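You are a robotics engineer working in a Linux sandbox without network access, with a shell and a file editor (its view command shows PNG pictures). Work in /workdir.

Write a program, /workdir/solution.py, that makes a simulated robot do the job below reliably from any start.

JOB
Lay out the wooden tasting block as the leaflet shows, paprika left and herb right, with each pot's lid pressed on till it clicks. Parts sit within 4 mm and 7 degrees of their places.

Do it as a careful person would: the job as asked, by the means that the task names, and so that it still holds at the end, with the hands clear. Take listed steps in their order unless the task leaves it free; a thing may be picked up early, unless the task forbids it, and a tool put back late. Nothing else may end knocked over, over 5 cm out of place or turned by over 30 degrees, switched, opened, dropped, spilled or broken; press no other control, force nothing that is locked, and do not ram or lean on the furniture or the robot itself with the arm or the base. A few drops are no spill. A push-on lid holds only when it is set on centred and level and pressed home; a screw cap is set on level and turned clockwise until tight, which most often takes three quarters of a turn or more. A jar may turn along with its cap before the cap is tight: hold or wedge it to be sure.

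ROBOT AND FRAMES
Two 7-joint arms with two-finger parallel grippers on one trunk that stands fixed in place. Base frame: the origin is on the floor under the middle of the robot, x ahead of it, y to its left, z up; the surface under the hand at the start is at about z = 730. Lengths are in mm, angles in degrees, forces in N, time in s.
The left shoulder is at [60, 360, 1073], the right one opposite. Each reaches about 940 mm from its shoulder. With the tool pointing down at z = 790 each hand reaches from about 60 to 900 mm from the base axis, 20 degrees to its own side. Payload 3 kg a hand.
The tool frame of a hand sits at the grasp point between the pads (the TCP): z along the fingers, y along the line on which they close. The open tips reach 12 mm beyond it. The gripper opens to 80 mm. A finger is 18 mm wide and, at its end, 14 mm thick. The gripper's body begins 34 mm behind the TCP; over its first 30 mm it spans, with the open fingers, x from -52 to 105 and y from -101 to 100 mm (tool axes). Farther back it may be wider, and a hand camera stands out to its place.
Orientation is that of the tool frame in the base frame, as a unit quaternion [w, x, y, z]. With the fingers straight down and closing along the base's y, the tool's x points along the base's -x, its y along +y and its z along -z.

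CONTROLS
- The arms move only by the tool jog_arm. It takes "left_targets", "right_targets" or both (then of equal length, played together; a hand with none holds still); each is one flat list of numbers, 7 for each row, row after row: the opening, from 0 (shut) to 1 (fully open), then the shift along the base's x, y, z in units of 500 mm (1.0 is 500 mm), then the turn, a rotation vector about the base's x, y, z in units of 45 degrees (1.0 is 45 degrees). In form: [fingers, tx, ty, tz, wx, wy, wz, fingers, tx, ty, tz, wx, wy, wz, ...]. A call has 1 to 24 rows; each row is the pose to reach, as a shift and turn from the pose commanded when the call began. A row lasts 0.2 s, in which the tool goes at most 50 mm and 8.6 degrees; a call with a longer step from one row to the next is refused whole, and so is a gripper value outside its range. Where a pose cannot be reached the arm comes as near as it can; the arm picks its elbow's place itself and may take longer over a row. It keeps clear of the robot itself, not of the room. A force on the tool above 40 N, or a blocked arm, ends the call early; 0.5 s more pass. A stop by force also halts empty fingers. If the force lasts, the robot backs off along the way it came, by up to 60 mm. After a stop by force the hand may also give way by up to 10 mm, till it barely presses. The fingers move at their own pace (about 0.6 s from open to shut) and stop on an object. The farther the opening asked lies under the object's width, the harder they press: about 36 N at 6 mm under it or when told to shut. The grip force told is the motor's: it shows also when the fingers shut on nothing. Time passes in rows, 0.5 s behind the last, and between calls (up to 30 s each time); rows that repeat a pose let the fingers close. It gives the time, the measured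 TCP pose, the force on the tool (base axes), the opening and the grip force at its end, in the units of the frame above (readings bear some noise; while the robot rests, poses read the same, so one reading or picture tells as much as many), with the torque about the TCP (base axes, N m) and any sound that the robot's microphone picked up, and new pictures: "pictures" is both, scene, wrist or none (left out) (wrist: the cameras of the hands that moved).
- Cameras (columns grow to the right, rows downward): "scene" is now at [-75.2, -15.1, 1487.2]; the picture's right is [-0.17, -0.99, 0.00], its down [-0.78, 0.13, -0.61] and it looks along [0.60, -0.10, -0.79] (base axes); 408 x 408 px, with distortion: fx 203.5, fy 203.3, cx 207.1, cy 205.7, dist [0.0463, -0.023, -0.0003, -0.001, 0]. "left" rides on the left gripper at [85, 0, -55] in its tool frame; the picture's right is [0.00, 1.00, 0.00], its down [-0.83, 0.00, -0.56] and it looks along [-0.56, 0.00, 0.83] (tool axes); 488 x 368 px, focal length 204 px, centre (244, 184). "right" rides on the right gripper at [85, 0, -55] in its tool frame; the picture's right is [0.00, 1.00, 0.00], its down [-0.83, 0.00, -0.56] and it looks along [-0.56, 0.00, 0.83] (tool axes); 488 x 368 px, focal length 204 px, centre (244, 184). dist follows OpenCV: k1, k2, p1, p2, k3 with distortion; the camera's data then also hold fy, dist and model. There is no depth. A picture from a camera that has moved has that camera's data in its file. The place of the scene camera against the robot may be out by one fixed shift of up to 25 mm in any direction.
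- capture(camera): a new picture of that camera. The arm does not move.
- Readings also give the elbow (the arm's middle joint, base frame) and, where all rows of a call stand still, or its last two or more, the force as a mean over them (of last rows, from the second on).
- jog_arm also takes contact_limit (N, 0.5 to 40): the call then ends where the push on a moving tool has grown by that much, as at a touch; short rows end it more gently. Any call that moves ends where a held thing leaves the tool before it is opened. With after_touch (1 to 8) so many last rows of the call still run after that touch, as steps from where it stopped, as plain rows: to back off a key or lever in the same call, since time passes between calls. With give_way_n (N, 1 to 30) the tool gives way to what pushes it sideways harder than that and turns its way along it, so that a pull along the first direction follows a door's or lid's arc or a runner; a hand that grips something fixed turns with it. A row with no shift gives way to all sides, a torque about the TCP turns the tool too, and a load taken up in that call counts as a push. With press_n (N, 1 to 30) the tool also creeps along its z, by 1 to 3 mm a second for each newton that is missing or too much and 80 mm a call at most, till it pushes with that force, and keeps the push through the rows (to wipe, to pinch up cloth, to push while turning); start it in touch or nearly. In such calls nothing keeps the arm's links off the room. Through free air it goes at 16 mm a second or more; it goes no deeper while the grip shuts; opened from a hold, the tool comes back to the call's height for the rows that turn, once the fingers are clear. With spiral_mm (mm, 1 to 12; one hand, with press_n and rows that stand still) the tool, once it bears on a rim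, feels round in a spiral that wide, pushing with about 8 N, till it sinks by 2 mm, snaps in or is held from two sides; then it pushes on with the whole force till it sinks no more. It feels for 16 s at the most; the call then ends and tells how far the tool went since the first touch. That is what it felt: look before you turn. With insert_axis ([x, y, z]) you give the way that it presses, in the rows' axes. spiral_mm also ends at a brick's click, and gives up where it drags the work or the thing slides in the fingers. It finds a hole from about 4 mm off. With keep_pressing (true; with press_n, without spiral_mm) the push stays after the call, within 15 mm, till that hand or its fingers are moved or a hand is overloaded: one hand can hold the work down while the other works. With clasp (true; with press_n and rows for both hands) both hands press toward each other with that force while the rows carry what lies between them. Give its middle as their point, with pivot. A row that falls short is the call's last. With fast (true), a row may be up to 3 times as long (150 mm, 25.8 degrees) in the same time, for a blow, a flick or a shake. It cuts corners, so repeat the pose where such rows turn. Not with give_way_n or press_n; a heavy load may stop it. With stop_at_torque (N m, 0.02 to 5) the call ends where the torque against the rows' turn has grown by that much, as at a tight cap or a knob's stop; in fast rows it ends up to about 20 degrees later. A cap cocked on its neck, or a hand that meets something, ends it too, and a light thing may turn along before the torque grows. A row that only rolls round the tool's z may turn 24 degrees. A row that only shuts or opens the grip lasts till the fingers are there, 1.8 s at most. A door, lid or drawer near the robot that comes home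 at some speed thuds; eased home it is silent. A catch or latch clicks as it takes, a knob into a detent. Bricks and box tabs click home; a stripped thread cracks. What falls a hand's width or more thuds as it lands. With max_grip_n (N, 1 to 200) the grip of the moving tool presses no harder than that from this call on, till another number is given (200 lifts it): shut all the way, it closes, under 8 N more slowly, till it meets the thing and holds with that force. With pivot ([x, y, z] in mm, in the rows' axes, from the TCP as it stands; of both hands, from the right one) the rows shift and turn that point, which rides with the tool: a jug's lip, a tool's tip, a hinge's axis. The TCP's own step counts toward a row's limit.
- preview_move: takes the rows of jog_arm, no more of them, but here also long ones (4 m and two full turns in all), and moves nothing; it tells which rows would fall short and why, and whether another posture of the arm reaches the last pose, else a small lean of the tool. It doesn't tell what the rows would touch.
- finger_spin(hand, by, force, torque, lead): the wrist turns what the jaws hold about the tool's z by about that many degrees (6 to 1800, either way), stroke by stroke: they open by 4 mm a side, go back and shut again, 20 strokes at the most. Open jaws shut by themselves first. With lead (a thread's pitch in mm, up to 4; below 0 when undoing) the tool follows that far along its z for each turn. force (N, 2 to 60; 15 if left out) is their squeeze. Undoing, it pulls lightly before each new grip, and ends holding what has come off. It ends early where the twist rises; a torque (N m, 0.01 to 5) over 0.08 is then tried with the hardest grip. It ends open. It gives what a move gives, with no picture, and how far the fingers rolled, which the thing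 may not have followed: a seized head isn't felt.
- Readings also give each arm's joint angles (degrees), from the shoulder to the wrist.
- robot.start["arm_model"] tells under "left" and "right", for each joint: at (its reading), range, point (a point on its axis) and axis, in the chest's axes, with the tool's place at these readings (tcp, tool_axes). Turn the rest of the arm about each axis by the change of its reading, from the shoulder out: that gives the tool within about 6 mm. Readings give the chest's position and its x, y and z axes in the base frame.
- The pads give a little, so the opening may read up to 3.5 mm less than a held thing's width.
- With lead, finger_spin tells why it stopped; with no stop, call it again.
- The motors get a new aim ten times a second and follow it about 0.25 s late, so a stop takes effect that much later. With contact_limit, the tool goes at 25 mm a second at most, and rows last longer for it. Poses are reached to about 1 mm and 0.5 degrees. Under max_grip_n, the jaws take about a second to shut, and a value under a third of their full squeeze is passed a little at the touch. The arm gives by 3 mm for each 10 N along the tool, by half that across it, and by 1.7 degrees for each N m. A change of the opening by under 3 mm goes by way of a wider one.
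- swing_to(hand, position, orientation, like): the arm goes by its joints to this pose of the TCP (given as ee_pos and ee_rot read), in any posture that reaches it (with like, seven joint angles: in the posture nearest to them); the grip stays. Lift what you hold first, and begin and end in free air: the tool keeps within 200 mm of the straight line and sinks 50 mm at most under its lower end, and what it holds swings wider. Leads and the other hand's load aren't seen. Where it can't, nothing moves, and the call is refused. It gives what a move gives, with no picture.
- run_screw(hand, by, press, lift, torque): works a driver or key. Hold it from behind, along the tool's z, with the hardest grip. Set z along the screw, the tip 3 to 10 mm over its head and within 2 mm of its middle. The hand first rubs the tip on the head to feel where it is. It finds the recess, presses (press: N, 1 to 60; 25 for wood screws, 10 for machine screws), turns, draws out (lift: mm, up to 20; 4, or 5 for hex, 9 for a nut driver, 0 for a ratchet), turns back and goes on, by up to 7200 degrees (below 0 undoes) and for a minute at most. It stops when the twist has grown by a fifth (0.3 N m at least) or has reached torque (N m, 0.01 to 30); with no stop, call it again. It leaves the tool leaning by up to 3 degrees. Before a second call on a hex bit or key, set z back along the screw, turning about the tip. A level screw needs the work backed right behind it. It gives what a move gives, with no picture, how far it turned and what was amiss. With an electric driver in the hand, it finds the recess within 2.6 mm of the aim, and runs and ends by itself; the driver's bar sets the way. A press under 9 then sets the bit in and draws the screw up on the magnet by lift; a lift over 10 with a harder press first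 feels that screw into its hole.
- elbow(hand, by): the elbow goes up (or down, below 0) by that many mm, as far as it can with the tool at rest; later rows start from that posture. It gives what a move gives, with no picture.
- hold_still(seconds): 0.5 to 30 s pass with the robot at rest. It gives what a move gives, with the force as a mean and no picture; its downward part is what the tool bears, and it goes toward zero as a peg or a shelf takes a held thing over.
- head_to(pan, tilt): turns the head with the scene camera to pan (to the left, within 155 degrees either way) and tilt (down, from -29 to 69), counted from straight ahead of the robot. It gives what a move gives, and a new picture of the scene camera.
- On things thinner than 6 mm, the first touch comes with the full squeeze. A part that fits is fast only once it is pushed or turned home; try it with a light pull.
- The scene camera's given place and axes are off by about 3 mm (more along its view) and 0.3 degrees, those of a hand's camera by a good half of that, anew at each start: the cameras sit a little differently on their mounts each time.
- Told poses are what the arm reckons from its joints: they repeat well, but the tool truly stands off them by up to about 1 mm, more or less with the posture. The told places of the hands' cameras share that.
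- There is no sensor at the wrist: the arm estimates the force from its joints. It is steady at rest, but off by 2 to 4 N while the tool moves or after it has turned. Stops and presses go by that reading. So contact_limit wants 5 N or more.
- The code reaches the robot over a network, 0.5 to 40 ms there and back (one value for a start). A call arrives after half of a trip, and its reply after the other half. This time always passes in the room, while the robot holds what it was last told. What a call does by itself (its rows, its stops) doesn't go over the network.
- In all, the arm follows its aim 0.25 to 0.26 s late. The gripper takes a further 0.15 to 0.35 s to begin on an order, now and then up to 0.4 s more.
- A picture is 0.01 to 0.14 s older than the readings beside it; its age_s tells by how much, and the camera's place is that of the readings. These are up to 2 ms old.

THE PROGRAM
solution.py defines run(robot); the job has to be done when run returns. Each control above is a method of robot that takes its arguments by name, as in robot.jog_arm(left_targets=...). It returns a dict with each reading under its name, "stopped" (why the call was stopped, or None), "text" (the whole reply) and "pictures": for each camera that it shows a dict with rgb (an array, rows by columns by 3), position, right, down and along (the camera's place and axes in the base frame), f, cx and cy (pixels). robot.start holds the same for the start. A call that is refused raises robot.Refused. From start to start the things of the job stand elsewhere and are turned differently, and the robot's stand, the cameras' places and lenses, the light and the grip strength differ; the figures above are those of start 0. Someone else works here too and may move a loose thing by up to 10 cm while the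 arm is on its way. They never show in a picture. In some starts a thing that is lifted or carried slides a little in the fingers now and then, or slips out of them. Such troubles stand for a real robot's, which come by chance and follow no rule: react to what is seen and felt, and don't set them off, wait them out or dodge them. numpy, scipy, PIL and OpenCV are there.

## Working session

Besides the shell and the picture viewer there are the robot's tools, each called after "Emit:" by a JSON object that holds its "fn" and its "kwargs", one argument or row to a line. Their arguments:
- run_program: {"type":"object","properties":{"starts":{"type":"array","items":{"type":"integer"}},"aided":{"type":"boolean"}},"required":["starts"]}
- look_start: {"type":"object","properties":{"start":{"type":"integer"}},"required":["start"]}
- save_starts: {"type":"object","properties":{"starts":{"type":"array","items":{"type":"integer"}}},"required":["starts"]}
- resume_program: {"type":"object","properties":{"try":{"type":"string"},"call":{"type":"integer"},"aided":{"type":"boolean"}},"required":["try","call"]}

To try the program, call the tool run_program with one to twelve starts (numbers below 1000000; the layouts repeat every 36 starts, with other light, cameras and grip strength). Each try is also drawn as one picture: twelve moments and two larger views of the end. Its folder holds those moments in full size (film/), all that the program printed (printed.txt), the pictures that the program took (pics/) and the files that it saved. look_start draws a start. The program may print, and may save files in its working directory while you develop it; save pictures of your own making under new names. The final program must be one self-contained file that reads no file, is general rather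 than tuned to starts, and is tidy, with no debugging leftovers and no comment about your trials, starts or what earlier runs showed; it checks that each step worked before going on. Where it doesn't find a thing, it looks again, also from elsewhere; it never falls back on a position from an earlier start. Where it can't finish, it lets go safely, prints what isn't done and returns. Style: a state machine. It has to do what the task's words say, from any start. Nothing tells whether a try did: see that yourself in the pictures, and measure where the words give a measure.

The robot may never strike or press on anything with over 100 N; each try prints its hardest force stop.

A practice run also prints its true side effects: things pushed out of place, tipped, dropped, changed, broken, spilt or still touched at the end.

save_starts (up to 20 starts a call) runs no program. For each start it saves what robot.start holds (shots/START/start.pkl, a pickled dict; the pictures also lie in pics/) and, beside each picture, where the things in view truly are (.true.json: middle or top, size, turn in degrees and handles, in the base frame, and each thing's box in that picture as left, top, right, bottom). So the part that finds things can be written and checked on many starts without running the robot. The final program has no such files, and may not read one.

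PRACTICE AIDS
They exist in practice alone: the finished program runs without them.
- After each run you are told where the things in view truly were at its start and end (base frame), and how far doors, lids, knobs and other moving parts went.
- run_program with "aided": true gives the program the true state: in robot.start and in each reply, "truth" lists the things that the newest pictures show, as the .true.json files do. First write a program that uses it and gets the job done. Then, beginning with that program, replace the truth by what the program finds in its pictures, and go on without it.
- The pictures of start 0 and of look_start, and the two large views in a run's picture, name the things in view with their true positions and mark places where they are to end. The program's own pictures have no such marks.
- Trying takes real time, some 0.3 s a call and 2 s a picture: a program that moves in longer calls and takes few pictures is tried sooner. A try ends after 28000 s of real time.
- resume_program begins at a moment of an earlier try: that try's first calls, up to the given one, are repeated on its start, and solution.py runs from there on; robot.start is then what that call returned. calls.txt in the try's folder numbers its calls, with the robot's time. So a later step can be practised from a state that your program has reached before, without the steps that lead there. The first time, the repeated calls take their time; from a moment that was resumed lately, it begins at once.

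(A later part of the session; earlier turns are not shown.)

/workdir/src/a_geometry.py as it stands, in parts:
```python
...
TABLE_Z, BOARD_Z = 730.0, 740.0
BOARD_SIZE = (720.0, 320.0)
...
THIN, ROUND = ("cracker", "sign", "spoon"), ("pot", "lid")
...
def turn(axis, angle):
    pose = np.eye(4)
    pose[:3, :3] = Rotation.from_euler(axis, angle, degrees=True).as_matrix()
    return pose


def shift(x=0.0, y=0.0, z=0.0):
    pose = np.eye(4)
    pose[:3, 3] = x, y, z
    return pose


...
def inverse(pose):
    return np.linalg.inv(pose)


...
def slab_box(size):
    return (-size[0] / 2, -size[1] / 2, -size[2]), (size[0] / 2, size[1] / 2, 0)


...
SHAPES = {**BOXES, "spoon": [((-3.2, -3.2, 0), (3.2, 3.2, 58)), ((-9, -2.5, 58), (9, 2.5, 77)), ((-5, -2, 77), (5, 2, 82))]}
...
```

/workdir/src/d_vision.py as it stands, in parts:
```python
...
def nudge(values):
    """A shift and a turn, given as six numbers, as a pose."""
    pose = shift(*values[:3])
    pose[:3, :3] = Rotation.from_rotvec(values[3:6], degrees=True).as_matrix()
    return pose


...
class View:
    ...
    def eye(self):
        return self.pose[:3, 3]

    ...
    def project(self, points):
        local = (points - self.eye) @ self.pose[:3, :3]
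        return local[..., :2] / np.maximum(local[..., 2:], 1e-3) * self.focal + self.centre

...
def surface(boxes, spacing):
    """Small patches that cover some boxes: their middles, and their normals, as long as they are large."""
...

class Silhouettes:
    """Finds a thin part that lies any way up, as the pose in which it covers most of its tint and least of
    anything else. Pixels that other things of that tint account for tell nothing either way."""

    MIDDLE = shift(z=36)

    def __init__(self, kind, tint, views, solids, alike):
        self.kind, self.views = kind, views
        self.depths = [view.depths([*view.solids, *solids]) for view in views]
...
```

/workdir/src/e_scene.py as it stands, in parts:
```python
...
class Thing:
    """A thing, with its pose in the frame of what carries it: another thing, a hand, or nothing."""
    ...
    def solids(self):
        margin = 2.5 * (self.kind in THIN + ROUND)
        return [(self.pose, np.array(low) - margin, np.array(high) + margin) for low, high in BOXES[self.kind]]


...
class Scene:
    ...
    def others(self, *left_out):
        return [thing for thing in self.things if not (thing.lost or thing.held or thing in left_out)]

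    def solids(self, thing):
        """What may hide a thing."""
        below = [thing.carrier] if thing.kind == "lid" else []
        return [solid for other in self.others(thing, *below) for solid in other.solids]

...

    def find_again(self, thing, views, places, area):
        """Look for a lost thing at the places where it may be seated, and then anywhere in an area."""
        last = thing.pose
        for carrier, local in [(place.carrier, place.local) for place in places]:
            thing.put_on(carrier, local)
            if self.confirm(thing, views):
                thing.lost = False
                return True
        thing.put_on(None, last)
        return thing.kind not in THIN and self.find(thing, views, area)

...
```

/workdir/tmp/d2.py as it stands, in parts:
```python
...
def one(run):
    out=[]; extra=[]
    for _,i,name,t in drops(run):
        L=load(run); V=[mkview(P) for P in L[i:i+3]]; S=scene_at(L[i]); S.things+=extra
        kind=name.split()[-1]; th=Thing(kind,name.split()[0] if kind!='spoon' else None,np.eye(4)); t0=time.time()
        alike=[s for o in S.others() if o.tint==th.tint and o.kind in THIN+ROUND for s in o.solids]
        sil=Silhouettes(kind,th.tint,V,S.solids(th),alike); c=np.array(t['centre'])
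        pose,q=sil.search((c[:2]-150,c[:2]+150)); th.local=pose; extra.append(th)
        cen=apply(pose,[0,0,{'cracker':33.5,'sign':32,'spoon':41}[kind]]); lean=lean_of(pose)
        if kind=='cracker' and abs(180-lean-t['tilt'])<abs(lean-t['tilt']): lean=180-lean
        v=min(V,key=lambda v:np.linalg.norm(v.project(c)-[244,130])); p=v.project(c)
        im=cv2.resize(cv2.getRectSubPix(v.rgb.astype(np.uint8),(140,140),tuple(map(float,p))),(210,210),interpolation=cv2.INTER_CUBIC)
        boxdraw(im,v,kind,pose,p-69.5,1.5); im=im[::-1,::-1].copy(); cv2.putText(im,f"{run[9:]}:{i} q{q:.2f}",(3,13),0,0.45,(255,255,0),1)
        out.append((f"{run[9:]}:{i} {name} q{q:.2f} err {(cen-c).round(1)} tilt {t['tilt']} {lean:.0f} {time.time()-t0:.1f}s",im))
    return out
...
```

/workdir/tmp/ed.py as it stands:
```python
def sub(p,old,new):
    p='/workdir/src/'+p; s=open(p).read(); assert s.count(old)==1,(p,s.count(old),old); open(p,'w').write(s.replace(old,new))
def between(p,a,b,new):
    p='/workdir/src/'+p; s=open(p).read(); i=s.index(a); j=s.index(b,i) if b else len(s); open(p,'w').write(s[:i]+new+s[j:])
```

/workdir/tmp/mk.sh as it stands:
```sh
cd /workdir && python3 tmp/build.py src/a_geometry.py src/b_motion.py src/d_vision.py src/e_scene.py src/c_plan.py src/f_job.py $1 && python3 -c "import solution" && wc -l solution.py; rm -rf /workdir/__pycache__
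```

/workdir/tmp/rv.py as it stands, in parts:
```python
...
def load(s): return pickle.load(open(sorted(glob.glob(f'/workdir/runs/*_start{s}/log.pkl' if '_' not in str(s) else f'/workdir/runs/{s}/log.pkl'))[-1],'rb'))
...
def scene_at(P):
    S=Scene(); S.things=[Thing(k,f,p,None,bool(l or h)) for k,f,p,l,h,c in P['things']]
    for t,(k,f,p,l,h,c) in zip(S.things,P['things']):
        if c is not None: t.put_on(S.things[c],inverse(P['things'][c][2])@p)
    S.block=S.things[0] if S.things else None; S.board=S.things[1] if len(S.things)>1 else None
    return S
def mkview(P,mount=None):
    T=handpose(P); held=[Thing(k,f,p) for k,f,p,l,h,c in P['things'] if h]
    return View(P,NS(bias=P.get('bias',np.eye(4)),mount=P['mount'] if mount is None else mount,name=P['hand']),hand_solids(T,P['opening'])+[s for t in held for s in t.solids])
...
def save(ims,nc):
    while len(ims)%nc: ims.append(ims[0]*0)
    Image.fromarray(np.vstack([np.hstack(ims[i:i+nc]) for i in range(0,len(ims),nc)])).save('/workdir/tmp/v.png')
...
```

Emit:
{"fn": "run_program", "kwargs": {
  "starts": [237,238,239,240,241,242,243,244]
}}

```text
start 237: the program ran to its end; ended at 535 s after 368 calls; force stops 0; side effects: none; picture: runs/020_start237/film.png
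truly, at the start (base frame, mm): tasting block middle [655.0, -210.0, 752.0], turned -90.0 degrees; paprika cracker middle [625.0, -393.0, 777.0], turned -90.0 degrees; paprika cracker middle [625.0, 79.0, 777.0], turned -90.0 degrees; paprika cracker middle [625.0, -449.0, 777.0], turned -90.0 degrees; paprika dip pot middle [719.0, 60.0, 759.0], turned -54.0 degrees; tasting spoon middle [607.0, -27.0, 785.0], turned -90.0 degrees; paprika sign middle [643.0, -494.0, 776.0], turned -90.0 degrees; herb cracker middle [625.0, 107.0, 777.0], turned -90.0 degrees; herb cracker middle [625.0, -421.0, 777.0], turned -90.0 degrees; herb cracker middle [625.0, 51.0, 777.0], turned -90.0 degrees; herb dip pot middle [776.0, -341.0, 759.0], turned -165.0 degrees; tasting spoon middle [607.0, -527.0, 785.0], turned -90.0 degrees; herb sign middle [643.0, 6.0, 776.0], turned -90.0 degrees; orange pot lid middle [729.0, -442.0, 746.0], turned -77.0 degrees; green pot lid middle [770.0, 144.0, 746.0], turned -90.0 degrees; slotted holder middle [625.0, 40.0, 750.0], turned -90.0 degrees
truly, at the end (base frame, mm): tasting block middle [655.0, -211.0, 752.0], turned -90.0 degrees; paprika cracker middle [690.0, -189.0, 779.0], turned -90.0 degrees; paprika cracker middle [690.0, -137.0, 779.0], turned -90.0 degrees; paprika cracker middle [690.0, -163.0, 779.0], turned -90.0 degrees; paprika dip pot middle [618.0, -166.0, 765.0], turned 156.0 degrees; tasting spoon middle [617.0, -106.0, 787.0], turned -90.0 degrees; paprika sign middle [691.0, -103.0, 778.0], turned -90.0 degrees; herb cracker middle [690.0, -233.0, 779.0], turned -90.0 degrees; herb cracker middle [690.0, -259.0, 779.0], turned -90.0 degrees; herb cracker middle [691.0, -285.0, 779.0], turned -90.0 degrees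; herb dip pot middle [618.0, -257.0, 765.0], turned -176.0 degrees; tasting spoon middle [617.0, -315.0, 787.0], turned -90.0 degrees; herb sign middle [691.0, -318.0, 778.0], turned -90.0 degrees; orange pot lid middle [618.0, -166.0, 783.0], turned -43.0 degrees; green pot lid middle [618.0, -257.0, 783.0], turned -91.0 degrees; slotted holder middle [625.0, -460.0, 750.0], turned -90.0 degrees
GRASP: the right hand was stopped: stopped in row 7 (right hand): the held thing left the tool; the commanded pose is now the measured one
Done: every part is in its place, and both lids clicked.

start 238: the program ran to its end; ended at 557 s after 358 calls; force stops 0; side effects: none; picture: runs/020_start238/film.png
truly, at the start (base frame, mm): tasting block middle [626.0, -242.0, 752.0], turned 19.0 degrees; paprika cracker middle [675.0, -393.0, 777.0], turned -90.0 degrees; paprika cracker middle [675.0, 79.0, 777.0], turned -90.0 degrees; paprika cracker middle [675.0, -449.0, 777.0], turned -90.0 degrees; paprika dip pot middle [760.0, 21.0, 759.0], turned -157.0 degrees; tasting spoon middle [657.0, -27.0, 785.0], turned -90.0 degrees; paprika sign middle [693.0, -494.0, 776.0], turned -90.0 degrees; herb cracker middle [675.0, 107.0, 777.0], turned -90.0 degrees; herb cracker middle [675.0, -421.0, 777.0], turned -90.0 degrees; herb cracker middle [675.0, 51.0, 777.0], turned -90.0 degrees; herb dip pot middle [859.0, -416.0, 759.0], turned 171.0 degrees; tasting spoon middle [657.0, -527.0, 785.0], turned -90.0 degrees; herb sign middle [693.0, 6.0, 776.0], turned -90.0 degrees; orange pot lid middle [808.0, -556.0, 746.0], turned 26.0 degrees; green pot lid middle [824.0, 102.0, 746.0], turned -132.0 degrees; lid middle [420.0, -673.0, 1384.0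], turned 168.0 degrees
truly, at the end (base frame, mm): tasting block middle [626.0, -242.0, 752.0], turned 19.0 degrees; paprika cracker middle [597.0, -214.0, 779.0], turned 19.0 degrees; paprika cracker middle [548.0, -231.0, 779.0], turned 19.0 degrees; paprika cracker middle [572.0, -222.0, 779.0], turned 19.0 degrees; paprika dip pot middle [596.0, -291.0, 765.0], turned -59.0 degrees; tasting spoon middle [737.0, -244.0, 787.0], turned 19.0 degrees; paprika sign middle [513.0, -243.0, 778.0], turned 19.0 degrees; herb cracker middle [638.0, -199.0, 779.0], turned 19.0 degrees; herb cracker middle [663.0, -191.0, 779.0], turned 19.0 degrees; herb cracker middle [688.0, -183.0, 779.0], turned 19.0 degrees; herb dip pot middle [680.0, -263.0, 765.0], turned -88.0 degrees; tasting spoon middle [539.0, -310.0, 787.0], turned 19.0 degrees; herb sign middle [717.0, -173.0, 778.0], turned 19.0 degrees; orange pot lid middle [596.0, -291.0, 783.0], turned -31.0 degrees; green pot lid middle [680.0, -263.0, 783.0], turned 123.0 degrees; slotted holder middle [675.0, -460.0, 750.0], turned -90.0 degrees
Done: every part is in its place, and both lids clicked.

start 239: the program ran to its end; ended at 510 s after 351 calls; force stops 0; side effects: none; picture: runs/020_start239/film.png
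truly, at the start (base frame, mm): tasting block middle [558.0, -124.0, 752.0], turned -18.0 degrees; paprika cracker middle [573.0, -328.0, 777.0], turned -89.0 degrees; paprika cracker middle [567.0, 144.0, 777.0], turned -89.0 degrees; paprika cracker middle [574.0, -384.0, 777.0], turned -89.0 degrees; paprika dip pot middle [733.0, 87.0, 759.0], turned 73.0 degrees; tasting spoon middle [551.0, 37.0, 785.0], turned -89.0 degrees; paprika sign middle [592.0, -429.0, 776.0], turned -89.0 degrees; herb cracker middle [567.0, 172.0, 777.0], turned -89.0 degrees; herb cracker middle [573.0, -356.0, 777.0], turned -89.0 degrees; herb cracker middle [568.0, 116.0, 777.0], turned -89.0 degrees; herb dip pot middle [755.0, -355.0, 759.0], turned -15.0 degrees; tasting spoon middle [557.0, -463.0, 785.0], turned -89.0 degrees; herb sign middle [586.0, 71.0, 776.0], turned -89.0 degrees; orange pot lid middle [694.0, -497.0, 746.0], turned -163.0 degrees; green pot lid middle [762.0, 188.0, 746.0], turned 83.0 degrees; slotted holder middle [568.0, 105.0, 750.0], turned -89.0 degrees
truly, at the end (base frame, mm): tasting block middle [558.0, -124.0, 752.0], turned -18.0 degrees; paprika cracker middle [547.0, -85.0, 779.0], turned -18.0 degrees; paprika cracker middle [498.0, -69.0, 779.0], turned -18.0 degrees; paprika cracker middle [523.0, -77.0, 779.0], turned -18.0 degrees; paprika dip pot middle [504.0, -147.0, 765.0], turned -13.0 degrees; tasting spoon middle [446.0, -129.0, 787.0], turned -18.0 degrees; paprika sign middle [465.0, -58.0, 778.0], turned -18.0 degrees; herb cracker middle [589.0, -99.0, 779.0], turned -18.0 degrees; herb cracker middle [614.0, -106.0, 779.0], turned -18.0 degrees; herb cracker middle [640.0, -114.0, 780.0], turned -18.0 degrees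; herb dip pot middle [588.0, -174.0, 765.0], turned -109.0 degrees; tasting spoon middle [644.0, -192.0, 787.0], turned -18.0 degrees; herb sign middle [671.0, -124.0, 778.0], turned -18.0 degrees; orange pot lid middle [504.0, -147.0, 783.0], turned -99.0 degrees; green pot lid middle [588.0, -174.0, 783.0], turned 10.0 degrees; slotted holder middle [574.0, -396.0, 750.0], turned -89.0 degrees
Done: every part is in its place, and both lids clicked.

start 240: the program ran to its end; ended at 496 s after 337 calls; force stops 0; side effects: none; picture: runs/020_start240/film.png
truly, at the start (base frame, mm): tasting block middle [555.0, -155.0, 752.0], turned 5.0 degrees; paprika cracker middle [625.0, -343.0, 777.0], turned -90.0 degrees; paprika cracker middle [625.0, 129.0, 777.0], turned -90.0 degrees; paprika cracker middle [625.0, -399.0, 777.0], turned -90.0 degrees; paprika dip pot middle [742.0, -60.0, 759.0], turned -64.0 degrees; tasting spoon middle [607.0, 23.0, 785.0], turned -90.0 degrees; paprika sign middle [643.0, -444.0, 776.0], turned -90.0 degrees; herb cracker middle [625.0, 157.0, 777.0], turned -90.0 degrees; herb cracker middle [625.0, -371.0, 777.0], turned -90.0 degrees; herb cracker middle [625.0, 101.0, 777.0], turned -90.0 degrees; herb dip pot middle [715.0, -339.0, 759.0], turned -13.0 degrees; tasting spoon middle [607.0, -477.0, 785.0], turned -90.0 degrees; herb sign middle [643.0, 56.0, 776.0], turned -90.0 degrees; orange pot lid middle [805.0, -389.0, 746.0], turned -152.0 degrees; green pot lid middle [737.0, 79.0, 746.0], turned 85.0 degrees; slotted holder middle [625.0, -410.0, 750.0], turned -90.0 degrees
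truly, at the end (base frame, mm): tasting block middle [555.0, -155.0, 752.0], turned 5.0 degrees; paprika cracker middle [532.0, -123.0, 780.0], turned 5.0 degrees; paprika cracker middle [480.0, -128.0, 780.0], turned 5.0 degrees; paprika cracker middle [506.0, -125.0, 780.0], turned 5.0 degrees; paprika dip pot middle [515.0, -198.0, 765.0], turned -158.0 degrees; tasting spoon middle [452.0, -204.0, 787.0], turned 5.0 degrees; paprika sign middle [444.0, -130.0, 778.0], turned 5.0 degrees; herb cracker middle [575.0, -119.0, 779.0], turned 5.0 degrees; herb cracker middle [601.0, -117.0, 779.0], turned 5.0 degrees; herb cracker middle [627.0, -114.0, 779.0], turned 5.0 degrees; herb dip pot middle [603.0, -189.0, 765.0], turned -86.0 degrees; tasting spoon middle [662.0, -183.0, 787.0], turned 5.0 degrees; herb sign middle [659.0, -110.0, 778.0], turned 5.0 degrees; orange pot lid middle [515.0, -198.0, 783.0], turned -69.0 degrees; green pot lid middle [603.0, -189.0, 783.0], turned 47.0 degrees; slotted holder middle [625.0, -410.0, 750.0], turned -90.0 degrees
Done: every part is in its place, and both lids clicked.

start 241: the program ran to its end; ended at 544 s after 371 calls; force stops 0; side effects: none; picture: runs/020_start241/film.png
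truly, at the start (base frame, mm): tasting block middle [573.0, -72.0, 752.0], turned -3.0 degrees; paprika cracker middle [573.0, -309.0, 777.0], turned -89.0 degrees; paprika cracker middle [568.0, 163.0, 777.0], turned -89.0 degrees; paprika cracker middle [573.0, -365.0, 777.0], turned -89.0 degrees; paprika dip pot middle [760.0, 178.0, 759.0], turned -71.0 degrees; tasting spoon middle [551.0, 57.0, 785.0], turned -89.0 degrees; paprika sign middle [592.0, -409.0, 776.0], turned -89.0 degrees; herb cracker middle [568.0, 191.0, 777.0], turned -89.0 degrees; herb cracker middle [573.0, -337.0, 777.0], turned -89.0 degrees; herb cracker middle [569.0, 135.0, 777.0], turned -89.0 degrees; herb dip pot middle [758.0, -292.0, 759.0], turned -16.0 degrees; tasting spoon middle [556.0, -443.0, 785.0], turned -89.0 degrees; herb sign middle [587.0, 91.0, 776.0], turned -89.0 degrees; orange pot lid middle [781.0, -412.0, 746.0], turned 142.0 degrees; green pot lid middle [669.0, 244.0, 744.0], turned 37.0 degrees; slotted holder middle [574.0, -376.0, 750.0], turned -89.0 degrees
truly, at the end (base frame, mm): tasting block middle [573.0, -72.0, 752.0], turned -3.0 degrees; paprika cracker middle [553.0, -35.0, 779.0], turned -4.0 degrees; paprika cracker middle [501.0, -33.0, 779.0], turned -3.0 degrees; paprika cracker middle [527.0, -34.0, 779.0], turned -4.0 degrees; paprika dip pot middle [525.0, -108.0, 765.0], turned -146.0 degrees; tasting spoon middle [467.0, -104.0, 787.0], turned -3.0 degrees; paprika sign middle [468.0, -30.0, 778.0], turned -4.0 degrees; herb cracker middle [597.0, -39.0, 779.0], turned -4.0 degrees; herb cracker middle [623.0, -39.0, 779.0], turned -4.0 degrees; herb cracker middle [649.0, -41.0, 779.0], turned -3.0 degrees; herb dip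 pot middle [617.0, -111.0, 765.0], turned -102.0 degrees; tasting spoon middle [674.0, -115.0, 787.0], turned -3.0 degrees; orange pot lid middle [525.0, -108.0, 783.0], turned -155.0 degrees; green pot lid middle [617.0, -111.0, 783.0], turned 55.0 degrees; slotted holder middle [574.0, -376.0, 750.0], turned -89.0 degrees; red cloth middle [640.0, -614.0, 735.0], its own corners [[775.0, -543.0, 731.0], [768.0, -689.0, 731.0], [517.0, -714.0, 731.0], [510.0, -578.0, 731.0]], 56% lying open
Done: every part is in its place, and both lids clicked.

start 242: the program ran to its end; ended at 593 s after 383 calls; force stops 0; side effects: none; picture: runs/020_start242/film.png
truly, at the start (base frame, mm): tasting block middle [720.0, -172.0, 752.0], turned -92.0 degrees; paprika cracker middle [702.0, -366.0, 777.0], turned -92.0 degrees; paprika cracker middle [716.0, 106.0, 777.0], turned -92.0 degrees; paprika cracker middle [700.0, -422.0, 777.0], turned -92.0 degrees; paprika dip pot middle [879.0, -2.0, 759.0], turned -97.0 degrees; tasting spoon middle [695.0, 0.0, 785.0], turned -92.0 degrees; paprika sign middle [717.0, -467.0, 776.0], turned -92.0 degrees; herb cracker middle [717.0, 134.0, 777.0], turned -92.0 degrees; herb cracker middle [701.0, -394.0, 777.0], turned -92.0 degrees; herb cracker middle [715.0, 78.0, 777.0], turned -92.0 degrees; herb dip pot middle [884.0, -261.0, 759.0], turned -83.0 degrees; tasting spoon middle [680.0, -499.0, 785.0], turned -92.0 degrees; herb sign middle [732.0, 32.0, 776.0], turned -92.0 degrees; orange pot lid middle [896.0, -460.0, 746.0], turned -87.0 degrees; green pot lid middle [832.0, 176.0, 746.0], turned 68.0 degrees; slotted holder middle [700.0, -433.0, 750.0], turned -92.0 degrees
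truly, at the end (base frame, mm): tasting block middle [720.0, -172.0, 752.0], turned -92.0 degrees; paprika cracker middle [756.0, -152.0, 779.0], turned -92.0 degrees; paprika cracker middle [757.0, -101.0, 779.0], turned -92.0 degrees; paprika cracker middle [756.0, -127.0, 779.0], turned -92.0 degrees; paprika dip pot middle [684.0, -126.0, 765.0], turned -119.0 degrees; tasting spoon middle [685.0, -68.0, 787.0], turned -92.0 degrees; paprika sign middle [759.0, -66.0, 778.0], turned -92.0 degrees; herb cracker middle [753.0, -248.0, 779.0], turned -92.0 degrees; herb cracker middle [754.0, -196.0, 779.0], turned -92.0 degrees; herb cracker middle [753.0, -223.0, 779.0], turned -92.0 degrees; herb dip pot middle [681.0, -217.0, 765.0], turned -92.0 degrees; tasting spoon middle [678.0, -275.0, 787.0], turned -92.0 degrees; herb sign middle [752.0, -282.0, 778.0], turned -92.0 degrees; orange pot lid middle [684.0, -126.0, 783.0], turned -59.0 degrees; green pot lid middle [681.0, -217.0, 783.0], turned 98.0 degrees; slotted holder middle [700.0, -433.0, 750.0], turned -92.0 degrees
Done: every part is in its place, and both lids clicked.

start 243: the program ran to its end; ended at 572 s after 379 calls; force stops 0; side effects: none; picture: runs/020_start243/film.png
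truly, at the start (base frame, mm): tasting block middle [562.0, -197.0, 752.0], turned 35.0 degrees; paprika cracker middle [575.0, -393.0, 777.0], turned -90.0 degrees; paprika cracker middle [575.0, 79.0, 777.0], turned -90.0 degrees; paprika cracker middle [575.0, -449.0, 777.0], turned -90.0 degrees; paprika dip pot middle [792.0, 55.0, 759.0], turned 103.0 degrees; tasting spoon middle [557.0, -27.0, 785.0], turned -90.0 degrees; paprika sign middle [593.0, -494.0, 776.0], turned -90.0 degrees; herb cracker middle [575.0, 107.0, 777.0], turned -90.0 degrees; herb cracker middle [575.0, -421.0, 777.0], turned -90.0 degrees; herb cracker middle [575.0, 51.0, 777.0], turned -90.0 degrees; herb dip pot middle [677.0, -375.0, 759.0], turned -90.0 degrees; tasting spoon middle [557.0, -527.0, 785.0], turned -90.0 degrees; herb sign middle [593.0, 6.0, 776.0], turned -90.0 degrees; orange pot lid middle [772.0, -547.0, 746.0], turned 41.0 degrees; green pot lid middle [676.0, 100.0, 746.0], turned 2.0 degrees; slotted holder middle [575.0, -460.0, 750.0], turned -90.0 degrees
truly, at the end (base frame, mm): tasting block middle [562.0, -197.0, 752.0], turned 35.0 degrees; paprika cracker middle [524.0, -182.0, 779.0], turned 36.0 degrees; paprika cracker middle [481.0, -212.0, 779.0], turned 36.0 degrees; paprika cracker middle [502.0, -197.0, 779.0], turned 35.0 degrees; paprika dip pot middle [547.0, -254.0, 765.0], turned 69.0 degrees; tasting spoon middle [669.0, -168.0, 787.0], turned 36.0 degrees; paprika sign middle [453.0, -231.0, 778.0], turned 36.0 degrees; herb cracker middle [410.0, 109.0, 757.0], turned -89.0 degrees; herb cracker middle [559.0, -156.0, 779.0], turned 36.0 degrees; herb cracker middle [580.0, -140.0, 779.0], turned 36.0 degrees; herb dip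 pot middle [621.0, -203.0, 765.0], turned -130.0 degrees; tasting spoon middle [499.0, -289.0, 787.0], turned 35.0 degrees; herb sign middle [630.0, -105.0, 778.0], turned 35.0 degrees; orange pot lid middle [547.0, -254.0, 783.0], turned 8.0 degrees; green pot lid middle [621.0, -203.0, 783.0], turned -49.0 degrees; slotted holder middle [575.0, -460.0, 750.0], turned -90.0 degrees
GRASP: the right hand was stopped: stopped in row 6 (right hand): the held thing left the tool; the commanded pose is now the measured one
Not done: 1 x herb cracker

start 244: the program ran to its end; ended at 525 s after 357 calls; force stops 0; side effects: none; picture: runs/020_start244/film.png
truly, at the start (base frame, mm): tasting block middle [603.0, -120.0, 752.0], turned -170.0 degrees; paprika cracker middle [670.0, -345.0, 777.0], turned -90.0 degrees; paprika cracker middle [669.0, 127.0, 777.0], turned -90.0 degrees; paprika cracker middle [670.0, -401.0, 777.0], turned -90.0 degrees; paprika dip pot middle [783.0, 35.0, 759.0], turned -76.0 degrees; tasting spoon middle [651.0, 21.0, 785.0], turned -90.0 degrees; paprika sign middle [688.0, -445.0, 776.0], turned -90.0 degrees; herb cracker middle [669.0, 155.0, 777.0], turned -90.0 degrees; herb cracker middle [670.0, -373.0, 777.0], turned -90.0 degrees; herb cracker middle [669.0, 99.0, 777.0], turned -90.0 degrees; herb dip pot middle [823.0, -333.0, 759.0], turned -77.0 degrees; tasting spoon middle [652.0, -479.0, 785.0], turned -90.0 degrees; herb sign middle [687.0, 55.0, 776.0], turned -90.0 degrees; orange pot lid middle [765.0, -508.0, 746.0], turned -46.0 degrees; green pot lid middle [848.0, 114.0, 746.0], turned -71.0 degrees; slotted holder middle [669.0, 88.0, 750.0], turned -90.0 degrees
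truly, at the end (base frame, mm): tasting block middle [603.0, -120.0, 752.0], turned -170.0 degrees; paprika cracker middle [660.0, -145.0, 779.0], turned -170.0 degrees; paprika cracker middle [632.0, -149.0, 779.0], turned -170.0 degrees; paprika cracker middle [685.0, -141.0, 779.0], turned -170.0 degrees; paprika dip pot middle [640.0, -74.0, 765.0], turned -119.0 degrees; tasting spoon middle [699.0, -63.0, 787.0], turned -170.0 degrees; paprika sign middle [715.0, -135.0, 778.0], turned -170.0 degrees; herb cracker middle [589.0, -157.0, 779.0], turned -170.0 degrees; herb cracker middle [537.0, -168.0, 779.0], turned -170.0 degrees; herb cracker middle [564.0, -161.0, 780.0], turned -170.0 degrees; herb dip pot middle [552.0, -89.0, 765.0], turned 24.0 degrees; herb sign middle [503.0, -173.0, 778.0], turned -170.0 degrees; orange pot lid middle [640.0, -74.0, 783.0], turned 82.0 degrees; green pot lid middle [552.0, -89.0, 783.0], turned -96.0 degrees; slotted holder middle [670.0, -412.0, 750.0], turned -90.0 degrees; red cloth middle [740.0, -664.0, 735.0], its own corners [[875.0, -593.0, 731.0], [868.0, -739.0, 731.0], [617.0, -764.0, 731.0], [610.0, -628.0, 731.0]], 56% lying open
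Done: every part is in its place, and both lids clicked.
```

```bash
cd /workdir; grep -n -E "SETBACK|HEARD|SEEK|LOST|STOPPED" runs/020_start243/notes.txt runs/020_start237/notes.txt | cut -c1-170 | head -40; python3 - <<'E'
import sys; sys.path[:0]=['/workdir/tmp']
from rv import *
for s in (241,244,243):
    L=load(s); print(s,len(L),[(i,P['tag']) for i,P in enumerate(L) if P['tag'].startswith(('seek','inspect'))])
E
```

```text
runs/020_start243/notes.txt:63: 173.8 #109   STOPPED stopped in row 6 (right hand): the held thing left the tool; the commanded pose is now the measured one
runs/020_start243/notes.txt:64: 175.9 #109   SETBACK the right hand was stopped: stopped in row 6 (right hand): the held thing left the tool; the commanded pose is now th
runs/020_start243/notes.txt:67: 175.9 #109 SEEK pic 26
runs/020_start243/notes.txt:79: 199.8 #127     herb cracker (575.0 106.3 850.6 y-89.9 l0.3) LOST
runs/020_start243/notes.txt:85: 199.8 #127 SEEK pic 32
runs/020_start243/notes.txt:97: 225.2 #145     herb cracker (575.0 106.3 850.6 y-89.9 l0.3) LOST
runs/020_start243/notes.txt:103: 225.2 #145 SEEK pic 39
runs/020_start243/notes.txt:115: 249.0 #163     herb cracker (575.0 106.3 850.6 y-89.9 l0.3) LOST
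runs/020_start243/notes.txt:216: 463.7 #306   HEARD snap
runs/020_start243/notes.txt:231: 494.6 #328   HEARD snap
runs/020_start237/notes.txt:148: 342.6 #235   STOPPED stopped in row 7 (right hand): the held thing left the tool; the commanded pose is now the measured one
runs/020_start237/notes.txt:149: 344.7 #235   SETBACK the right hand was stopped: stopped in row 7 (right hand): the held thing left the tool; the commanded pose is now t
runs/020_start237/notes.txt:152: 344.7 #235 SEEK pic 56
runs/020_start237/notes.txt:191: 387.9 #266 SEEK pic 66
runs/020_start237/notes.txt:219: 419.4 #290   HEARD snap
runs/020_start237/notes.txt:220: 419.4 #290   STOPPED stopped in row 2 (right hand): it sank and bears again, or is held from two sides; the commanded pose is now the mea
runs/020_start237/notes.txt:234: 460.2 #314   HEARD snap
241 90 [(87, 'inspect'), (88, 'inspect'), (89, 'inspect')]
244 87 [(58, 'seek'), (59, 'seek'), (60, 'seek'), (84, 'inspect'), (85, 'inspect'), (86, 'inspect')]
243 99 [(26, 'seek'), (27, 'seek'), (28, 'seek'), (29, 'seek'), (30, 'seek'), (31, 'seek'), (32, 'seek'), (33, 'seek'), (34, 'seek'), (35, 'seek'), (36, 'seek'), (37, 'seek'), (38, 'seek'), (39, 'seek'), (40, 'seek'), (41, 'seek'), (42, 'seek'), (43, 'seek'), (44, 'seek'), (45, 'seek'), (96, 'inspect'), (97, 'inspect'), (98, 'inspect')]
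```

```bash
cd /workdir; python3 tmp/rv.py 0.9 3 241:88 244:85 243:27 243:26 243:28 243:39; sed -n 150,192p runs/020_start237/notes.txt | cut -c1-130
```

```text
 344.7 #235 RECOVER HERB POT pic 56
 344.7 #235 CHOOSE pic 56
 344.7 #235 SEEK pic 56
 351.9 #241     fit herb pot 3 n28 s0.34 l0.34 d0.39 a0.00 move 1.0 0.4 -0.00 (617.9 -256.9 746.0 y-89.8 l0.0)
 351.9 #241     fit herb pot 1 n28 s0.34 l0.34 d0.39 a0.00 move 1.0 0.4 -0.00 (617.9 -256.9 746.0 y-89.8 l0.0)
 351.9 #241     fit herb pot 3 n225 s0.95 l0.95 d0.13 a1.00 move 0.2 -0.7 0.00 (778.9 -349.9 740.0 y0.0 l0.0)
 351.9 #241     fit herb pot 3 n19 s0.26 l0.30 d0.56 a0.00 move -3.4 0.6 -0.00 (622.9 -266.0 740.0 y-0.0 l0.0)
 351.9 #241     fit herb pot 3 n25 s0.17 l0.16 d0.37 a0.02 move -2.6 2.2 -0.00 (711.2 -321.9 740.0 y-0.0 l0.0)
 351.9 #241     fit herb pot 3 n19 s0.17 l0.06 d0.42 a0.06 move -2.1 0.7 0.00 (709.2 -308.4 740.0 y0.0 l0.0)
 351.9 #241     fit herb pot 3 n13 s0.19 l0.23 d0.46 a0.00 move -4.3 1.9 -0.00 (702.0 -277.3 740.0 y-0.0 l0.0)
 351.9 #241     fit herb pot 3 n46 s0.19 l0.20 d0.43 a0.00 move -6.7 -3.0 0.00 (917.1 -267.2 730.0 y0.0 l0.0)
 351.9 #241     fit herb pot 3 n57 s0.23 l0.31 d0.38 a0.27 move 2.2 1.7 0.00 (878.5 -350.0 740.0 y0.0 l0.0)
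 351.9 #241     fit herb pot 3 n52 s0.21 l0.22 d0.41 a0.26 move 8.2 0.6 -0.00 (884.5 -351.0 730.0 y-0.0 l0.0)
 351.9 #241     block (655.4 -210.8 764.0 y-89.8 l0.0) 
 351.9 #241     board (700.9 -210.0 740.0 y-90.0 l0.0) 
 351.9 #241     holder (625.8 38.8 760.0 y-90.0 l0.0) 
 351.9 #241     holder (625.9 -460.9 760.0 y-89.9 l0.0) 
 351.9 #241     paprika lid (730.0 -443.5 740.0 y0.0 l0.0) 
 351.9 #241     herb lid (771.2 144.2 740.0 y0.0 l0.0) 
 351.9 #241     herb pot (778.9 -349.9 740.0 y0.0 l0.0) 
 351.9 #241 CHOOSE pic 59
 351.9 #241   plan herb pot right cost 11 tilt -0 from (778.9 -349.9 740.0 y0.0 l0.0) to block (617.5 -255.9 746.0 y-89.8 l0.0) sp
 351.9 #241 APPROACH HERB POT pic 59
 356.7 #244     fit herb pot 1 n73 s0.95 l0.95 d0.24 a1.00 move -0.2 -0.1 0.00 (778.8 -350.0 740.0 y0.0 l0.0)
 358.7 #246     fit herb pot 2 n150 s0.97 l0.99 d0.14 a1.00 move 0.2 0.1 0.00 (779.0 -349.8 740.0 y0.0 l0.0)
 358.7 #246 GRASP HERB POT pic 61
 367.3 #251 CARRY HERB POT pic 61
 369.1 #253     fit block 1 n149 s0.91 l0.91 d0.14 a1.00 move 0.3 0.4 -0.15 (655.7 -211.1 764.0 y-90.0 l0.0)
 371.1 #255     fit block 2 n269 s0.89 l0.88 d0.09 a0.99 move 0.0 -0.0 0.01 (655.7 -211.1 764.0 y-90.0 l0.0)
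 371.1 #255 INSERT HERB POT pic 63
 376.6 #257     touch 8 left 0.1 op 42.9
 376.6 #257 RELEASE HERB POT pic 63
 379.4 #260     fit block 1 n122 s0.87 l0.87 d0.12 a1.00 move -0.3 -0.0 -0.00 (655.6 -210.9 764.0 y-90.0 l0.0)
 379.4 #260     fit herb pot 1 n60 s0.98 l0.98 d0.18 a1.00 move 1.0 0.4 0.00 (618.1 -256.9 746.0 y-90.0 l0.0)
 381.2 #261 CHOOSE pic 64
 381.2 #261   plan paprika lid right cost 0 tilt -0 from (730.0 -443.5 740.0 y0.0 l0.0) to paprika pot (617.6 -166.6 777.0 y-90.0 
 381.2 #261 APPROACH PAPRIKA LID pic 64
 384.7 #264     fit paprika lid 1 n37 s0.88 l0.88 d0.36 a1.00 move 0.1 0.4 0.00 (730.2 -443.1 740.0 y0.0 l0.0)
 387.9 #266     fit paprika lid 2 n37 s0.44 l0.00 d0.36 a0.50 move -0.0 -0.0 0.00 (730.2 -443.1 740.0 y0.0 l0.0)
 387.9 #266     fit paprika lid 1 n0 s0.00 l0.00 dinf a0.00 move 0.0 0.0 -0.00 (730.2 -443.1 740.0 y0.0 l0.0)
 387.9 #266 CHOOSE pic 66
 387.9 #266 SEEK pic 66
 396.7 #273     fit paprika lid 3 n10 s0.23 l0.23 d1.39 a0.00 move 10.8 -4.4 -0.00 (613.2 -177.5 777.0 y-90.0 l0.0)
```

View /workdir/tmp/v.png

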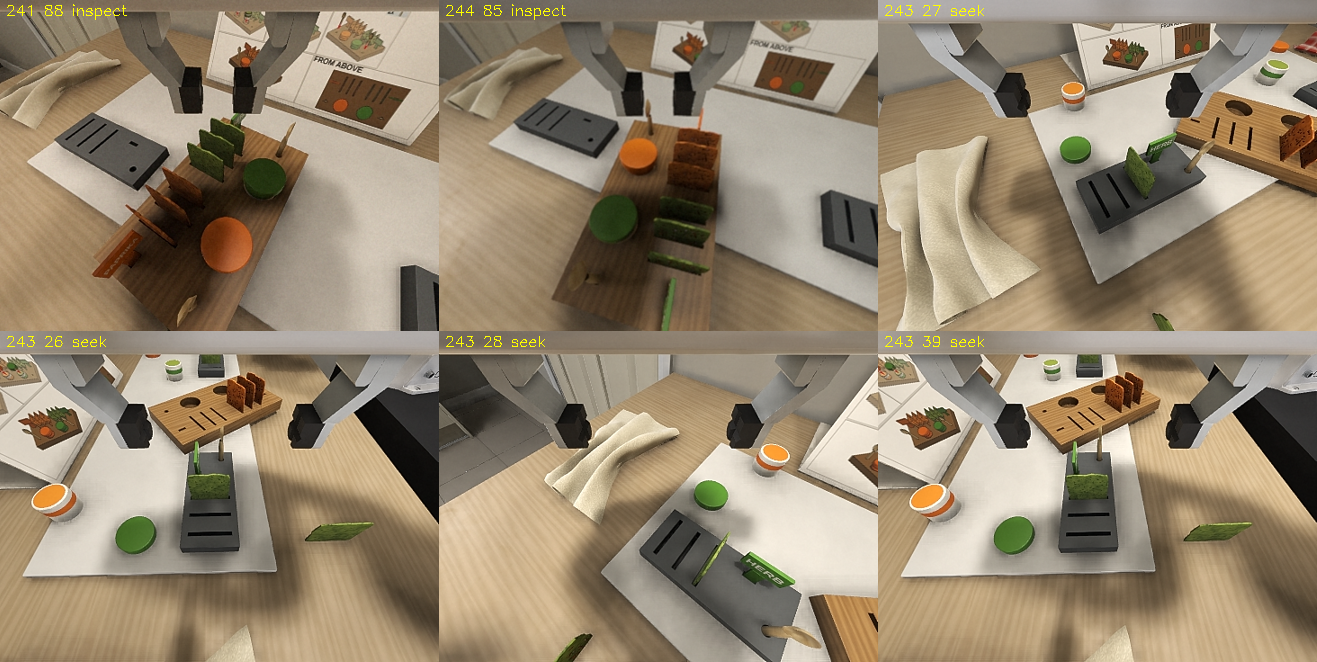

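```bash
cd /workdir/tmp && python3 - <<'E'
from ed import *
between('d_vision.py','class Silhouettes:',None,'''def streaks(rgb):
    """How far each pixel stands out from its surroundings as part of something narrow, paler or darker."""
    colours = np.log(cv2.GaussianBlur(rgb, (0, 0), 0.8) + 10)
    disc = cv2.getStructuringElement(cv2.MORPH_ELLIPSE, (25, 25))
    opened, closed = (cv2.morphologyEx(colours, step, disc) for step in (cv2.MORPH_OPEN, cv2.MORPH_CLOSE))
    around = np.clip(cv2.medianBlur((40 * colours).astype(np.uint8), 41) / 40, opened, closed)
    return np.linalg.norm(colours - around, axis=2)


class Silhouettes:
    """Finds a thin part that lies any way up, as the pose in which it covers most of its tint and least of
    anything else. Where other solids that are alike in tint show, the tint tells little."""

    MIDDLE = shift(z=36)

    def __init__(self, kind, tint, views, solids, alike):
        self.kind, self.views = kind, views
        self.depths = [view.depths([*view.solids, *solids]) for view in views]
        self.evidence = []
        for view, depths in zip(views, self.depths):
            tinted = cv2.morphologyEx((view.tints[tint] == 0).astype(np.uint8), cv2.MORPH_CLOSE, np.ones((5, 5)))
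            explained = cv2.dilate((view.depths(alike) < depths + 1).astype(np.uint8), np.ones((7, 7)))
            doubtful = np.clip(8 * streaks(view.rgb) - 0.6, -0.6, 0.8) if tint == "wood" else 0.3
            worth = np.where(tinted, np.where(explained, doubtful, 1.0), -1.0)
            self.evidence.append(cv2.GaussianBlur(worth.astype(np.float32), (0, 0), 1.0))
        self.random = np.random.default_rng(0)

    def readings(self, points):
        """For each view, what it tells of a grid of points, and whether they are in sight."""
        for view, depths, evidence in zip(self.views, self.depths, self.evidence):
            pixels = view.project(points).astype(np.float32)
            seen = (points - view.eye) @ view.pose[:3, 2] < cv2.remap(depths, pixels, None, cv2.INTER_NEAREST) + 2
            yield view, cv2.remap(evidence, pixels, None, cv2.INTER_LINEAR) * seen, seen

    def rate(self, centres, turns, spacing):
        """For each pose, the evidence that the part would cover, and the size of all that it would cover."""
        middles, normals = surface(SHAPES[self.kind], spacing)
        axes = turns.as_matrix().transpose(0, 2, 1)
        points, normals = (middles - self.MIDDLE[:3, 3]) @ axes + centres[:, None], normals @ axes
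        worth = size = 0.0
        for view, evidence, seen in self.readings(points):
            rays = view.eye - points
            sizes = (normals * rays).sum(2).clip(0) / (rays ** 2).sum(2) ** 1.5
            worth, size = worth + (sizes * evidence).sum(1), size + (sizes * seen).sum(1)
        return worth, size

    def evolve(self, centres, turns, spread):
        """Keep the best poses and try others near them, ever nearer; gives the best one's worth, fit and pose."""
        for step in np.geomspace(spread, 0.25, int(8 * np.log(4 * spread))):
            worth, size = self.rate(centres, turns, max(2.5, min(6.0, 3 * step)))
            best = np.argsort(-worth)[:max(6, int(8 * step))]
            pose = nudge(np.r_[centres[best[0]], turns[best[0]].as_rotvec(degrees=True)]) @ inverse(self.MIDDLE)
            parents = np.repeat(best, 20)
            changes = self.random.normal(0, step, (len(parents), 6)) * self.random.random((len(parents), 6))
            changes[::20] = 0
            centres = centres[parents] + changes[:, :3]
            turns = Rotation.from_rotvec(3 * changes[:, 3:], degrees=True) * turns[parents]
        return worth[best[0]], worth[best[0]] / (size[best[0]] + 0.005), pose

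    def search(self, area):
        """Start from places in an area (low and high corner) at which all views show the tint, and try the
        best pose turned end for end and sideways too. Gives a pose and how well it fits."""
        places = self.random.uniform([*area[0], TABLE_Z], [*area[1], TABLE_Z + 100], (1000, 500, 3))
        _, evidence, seen = zip(*self.readings(places))
        chances = (np.sum(evidence, 0) / (np.sum(seen, 0) + 1)).ravel()
        centres = np.repeat(places.reshape(-1, 3)[np.argsort(-chances)[:600]], 10, 0)
        *_, pose = self.evolve(centres, Rotation.from_quat(self.random.normal(size=(len(centres), 4))), 8.0)
        axis = "x" if self.kind == "cracker" else "y"
        variants = [pose @ self.MIDDLE @ turn(axis, angle) for angle in range(0, 360, 90)]
        _, quality, pose = max((self.evolve(variant[None, :3, 3], Rotation.from_matrix([variant[:3, :3]]), 4.0)
                                for variant in variants), key=lambda result: result[0])
        return pose, quality
''')
sub('e_scene.py','''    def find_again(self,''','''    def silhouettes(self, thing, views):
        table, board = (shift(z=TABLE_Z), *slab_box((4000, 4000, 10))), (self.board.pose, *slab_box((*BOARD_SIZE, 10)))
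        alike = [solid for other in self.others(thing) if other.tint == thing.tint for solid in other.solids]
        return Silhouettes(thing.kind, thing.tint, views, [table, board, *self.solids(thing)],
                           alike + [table] * (thing.tint == "wood"))

    def find_again(self,''')
s=open('d2.py').read()
s=s.replace("""        alike=[s for o in S.others() if o.tint==th.tint and o.kind in THIN+ROUND for s in o.solids]
        sil=Silhouettes(kind,th.tint,V,S.solids(th),alike);""","""        sil=S.silhouettes(th,V);""")
open('d2.py','w').write(s)
E
OMP_NUM_THREADS=1 python3 d2.py
```

```text
19:16 paprika cracker q0.56 err [-1.9 -3.6 -3.2] tilt 6 7 6.8s
19:26 herb cracker q0.44 err [-1.5 -2.3  2.8] tilt 30 30 7.9s
3:11 paprika cracker q0.91 err [-0.9 -0.2  0.2] tilt 90 88 6.2s
3:21 paprika cracker q0.81 err [-1.2  1.8  4.5] tilt 33 27 7.2s
3:31 herb cracker q0.91 err [-1.5 -0.2  1.3] tilt 90 90 6.7s
3:63 herb sign q0.75 err [-0.7  0.7  1.6] tilt 0 0 4.2s
3:73 spoon q0.62 err [-1.1  1.7 -0.7] tilt 84 88 2.8s
4:16 paprika cracker q0.47 err [-0.1 -1.2  0.2] tilt 0 1 8.7s
4:26 herb cracker q0.83 err [-0.  -1.6 -1. ] tilt 108 109 6.5s
4:36 herb cracker q0.59 err [ 0.7 -0.  -0.6] tilt 23 22 6.3s
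4:46 herb sign q0.70 err [-0.5 -0.5  1.8] tilt 37 37 3.5s
4:56 spoon q0.80 err [-0.9 -0.7 -1.6] tilt 0 2 2.5s
6:16 paprika cracker q0.88 err [ 0.8  1.  -1.3] tilt 67 64 6.1s
6:26 herb cracker q0.43 err [-1.1  3.3  4.1] tilt 32 29 5.9s
6:96 herb sign q0.82 err [0.7 0.2 1. ] tilt 90 91 3.2s
6:106 spoon q0.69 err [-0.2 -0.1 -0.9] tilt 3 5 3.2s
7:11 paprika cracker q0.88 err [ 2.3 -0.4 -1.8] tilt 102 108 6.3s
7:21 paprika cracker q0.53 err [ 0.3 -1.2  0.5] tilt 35 30 6.6s
7:31 herb cracker q0.90 err [ 1.7 -0.3 -0.1] tilt 107 111 6.1s
7:41 paprika sign q0.74 err [ 1.5  0.  -1. ] tilt 0 1 3.3s
7:51 spoon q0.60 err [-71.2  64.8  41.7] tilt 92 57 2.6s
8:11 paprika cracker q0.81 err [-0.1 -1.  -0.8] tilt 2 2 6.9s
8:21 paprika cracker q0.90 err [ 0.6 -0.9  1.7] tilt 90 94 5.6s
8:28 herb cracker q0.88 err [ 1.1  0.1 -3.6] tilt 91 93 5.5s
8:35 herb cracker q0.88 err [-0.3  0.2 -1.1] tilt 90 95 5.6s
8:42 herb cracker q0.90 err [-73.4 -90.9  -0.6] tilt 90 89 6.4s
8:49 paprika sign q0.73 err [ 0.1 -0.7  0.1] tilt 118 119 3.2s
8:59 spoon q0.65 err [-4.2 -0.1  8.9] tilt 90 71 2.5s
8:66 spoon q0.58 err [24.5 81.3 85.2] tilt 92 37 2.5s
```

View /workdir/tmp/v.png

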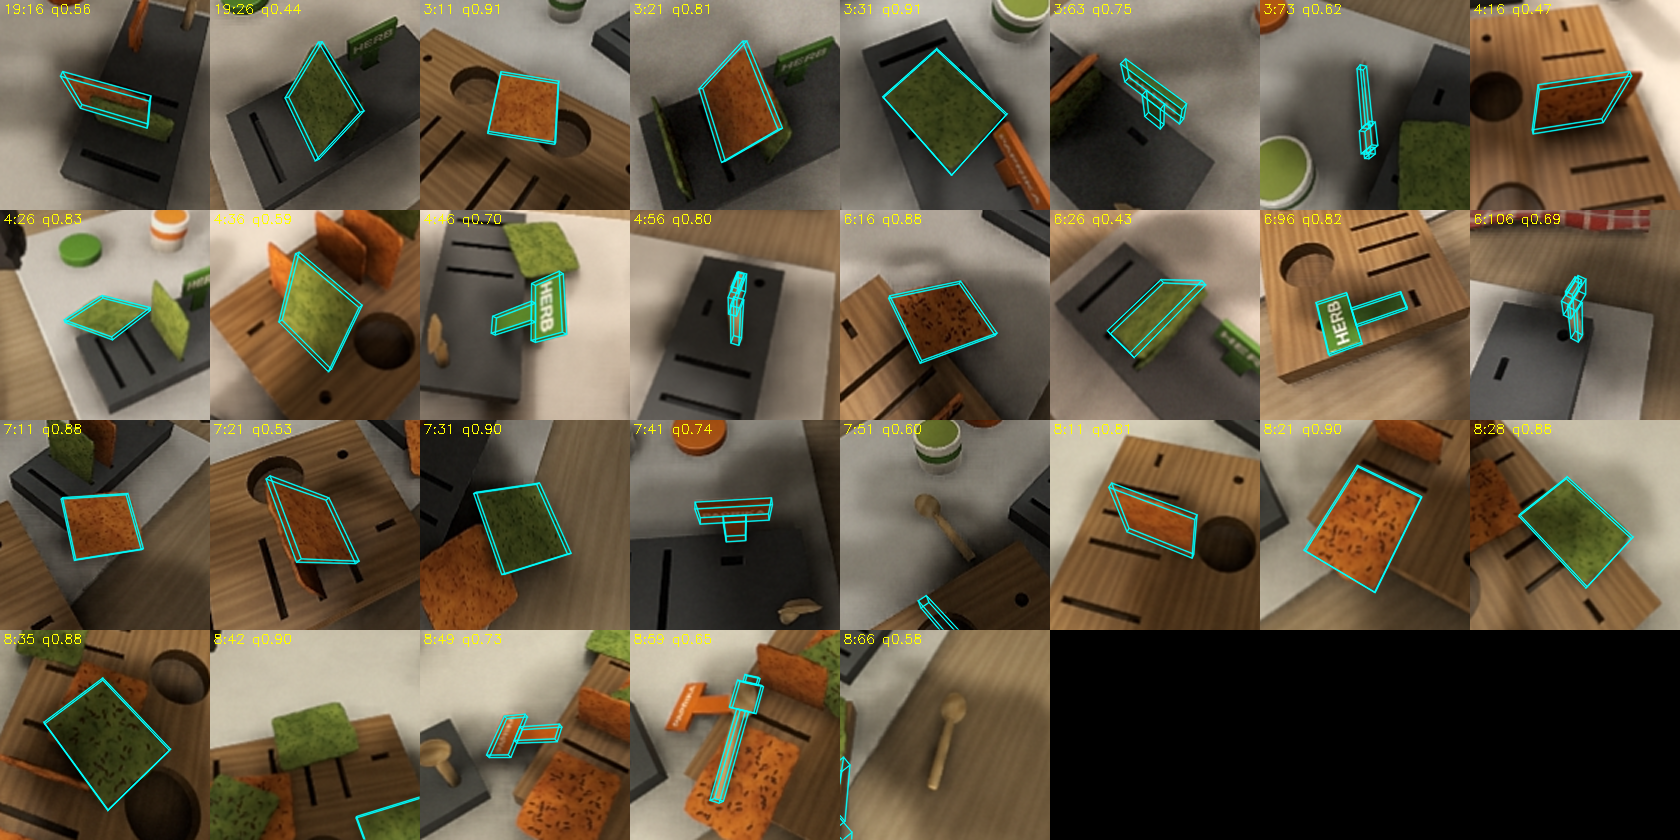

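```bash
cd /workdir/tmp && cat > d3.py <<'E'
from d1 import *
ims=[]
for run,i in (('019_start7',51),('019_start8',66)):
    L=load(run); V=[mkview(P) for P in L[i:i+3]]; S=scene_at(L[i]); th=Thing('spoon',None,np.eye(4)); sil=S.silhouettes(th,V)
    for k in (0,1):
        ims+=[V[k].rgb.astype(np.uint8)[::-1,::-1], np.repeat(((sil.evidence[k]+1)*127).clip(0,255).astype(np.uint8)[::-1,::-1,None],3,2)]
save([cv2.resize(i,None,fx=0.8,fy=0.8) for i in ims],4)
E
python3 d3.py
```

```text
(no output)
```

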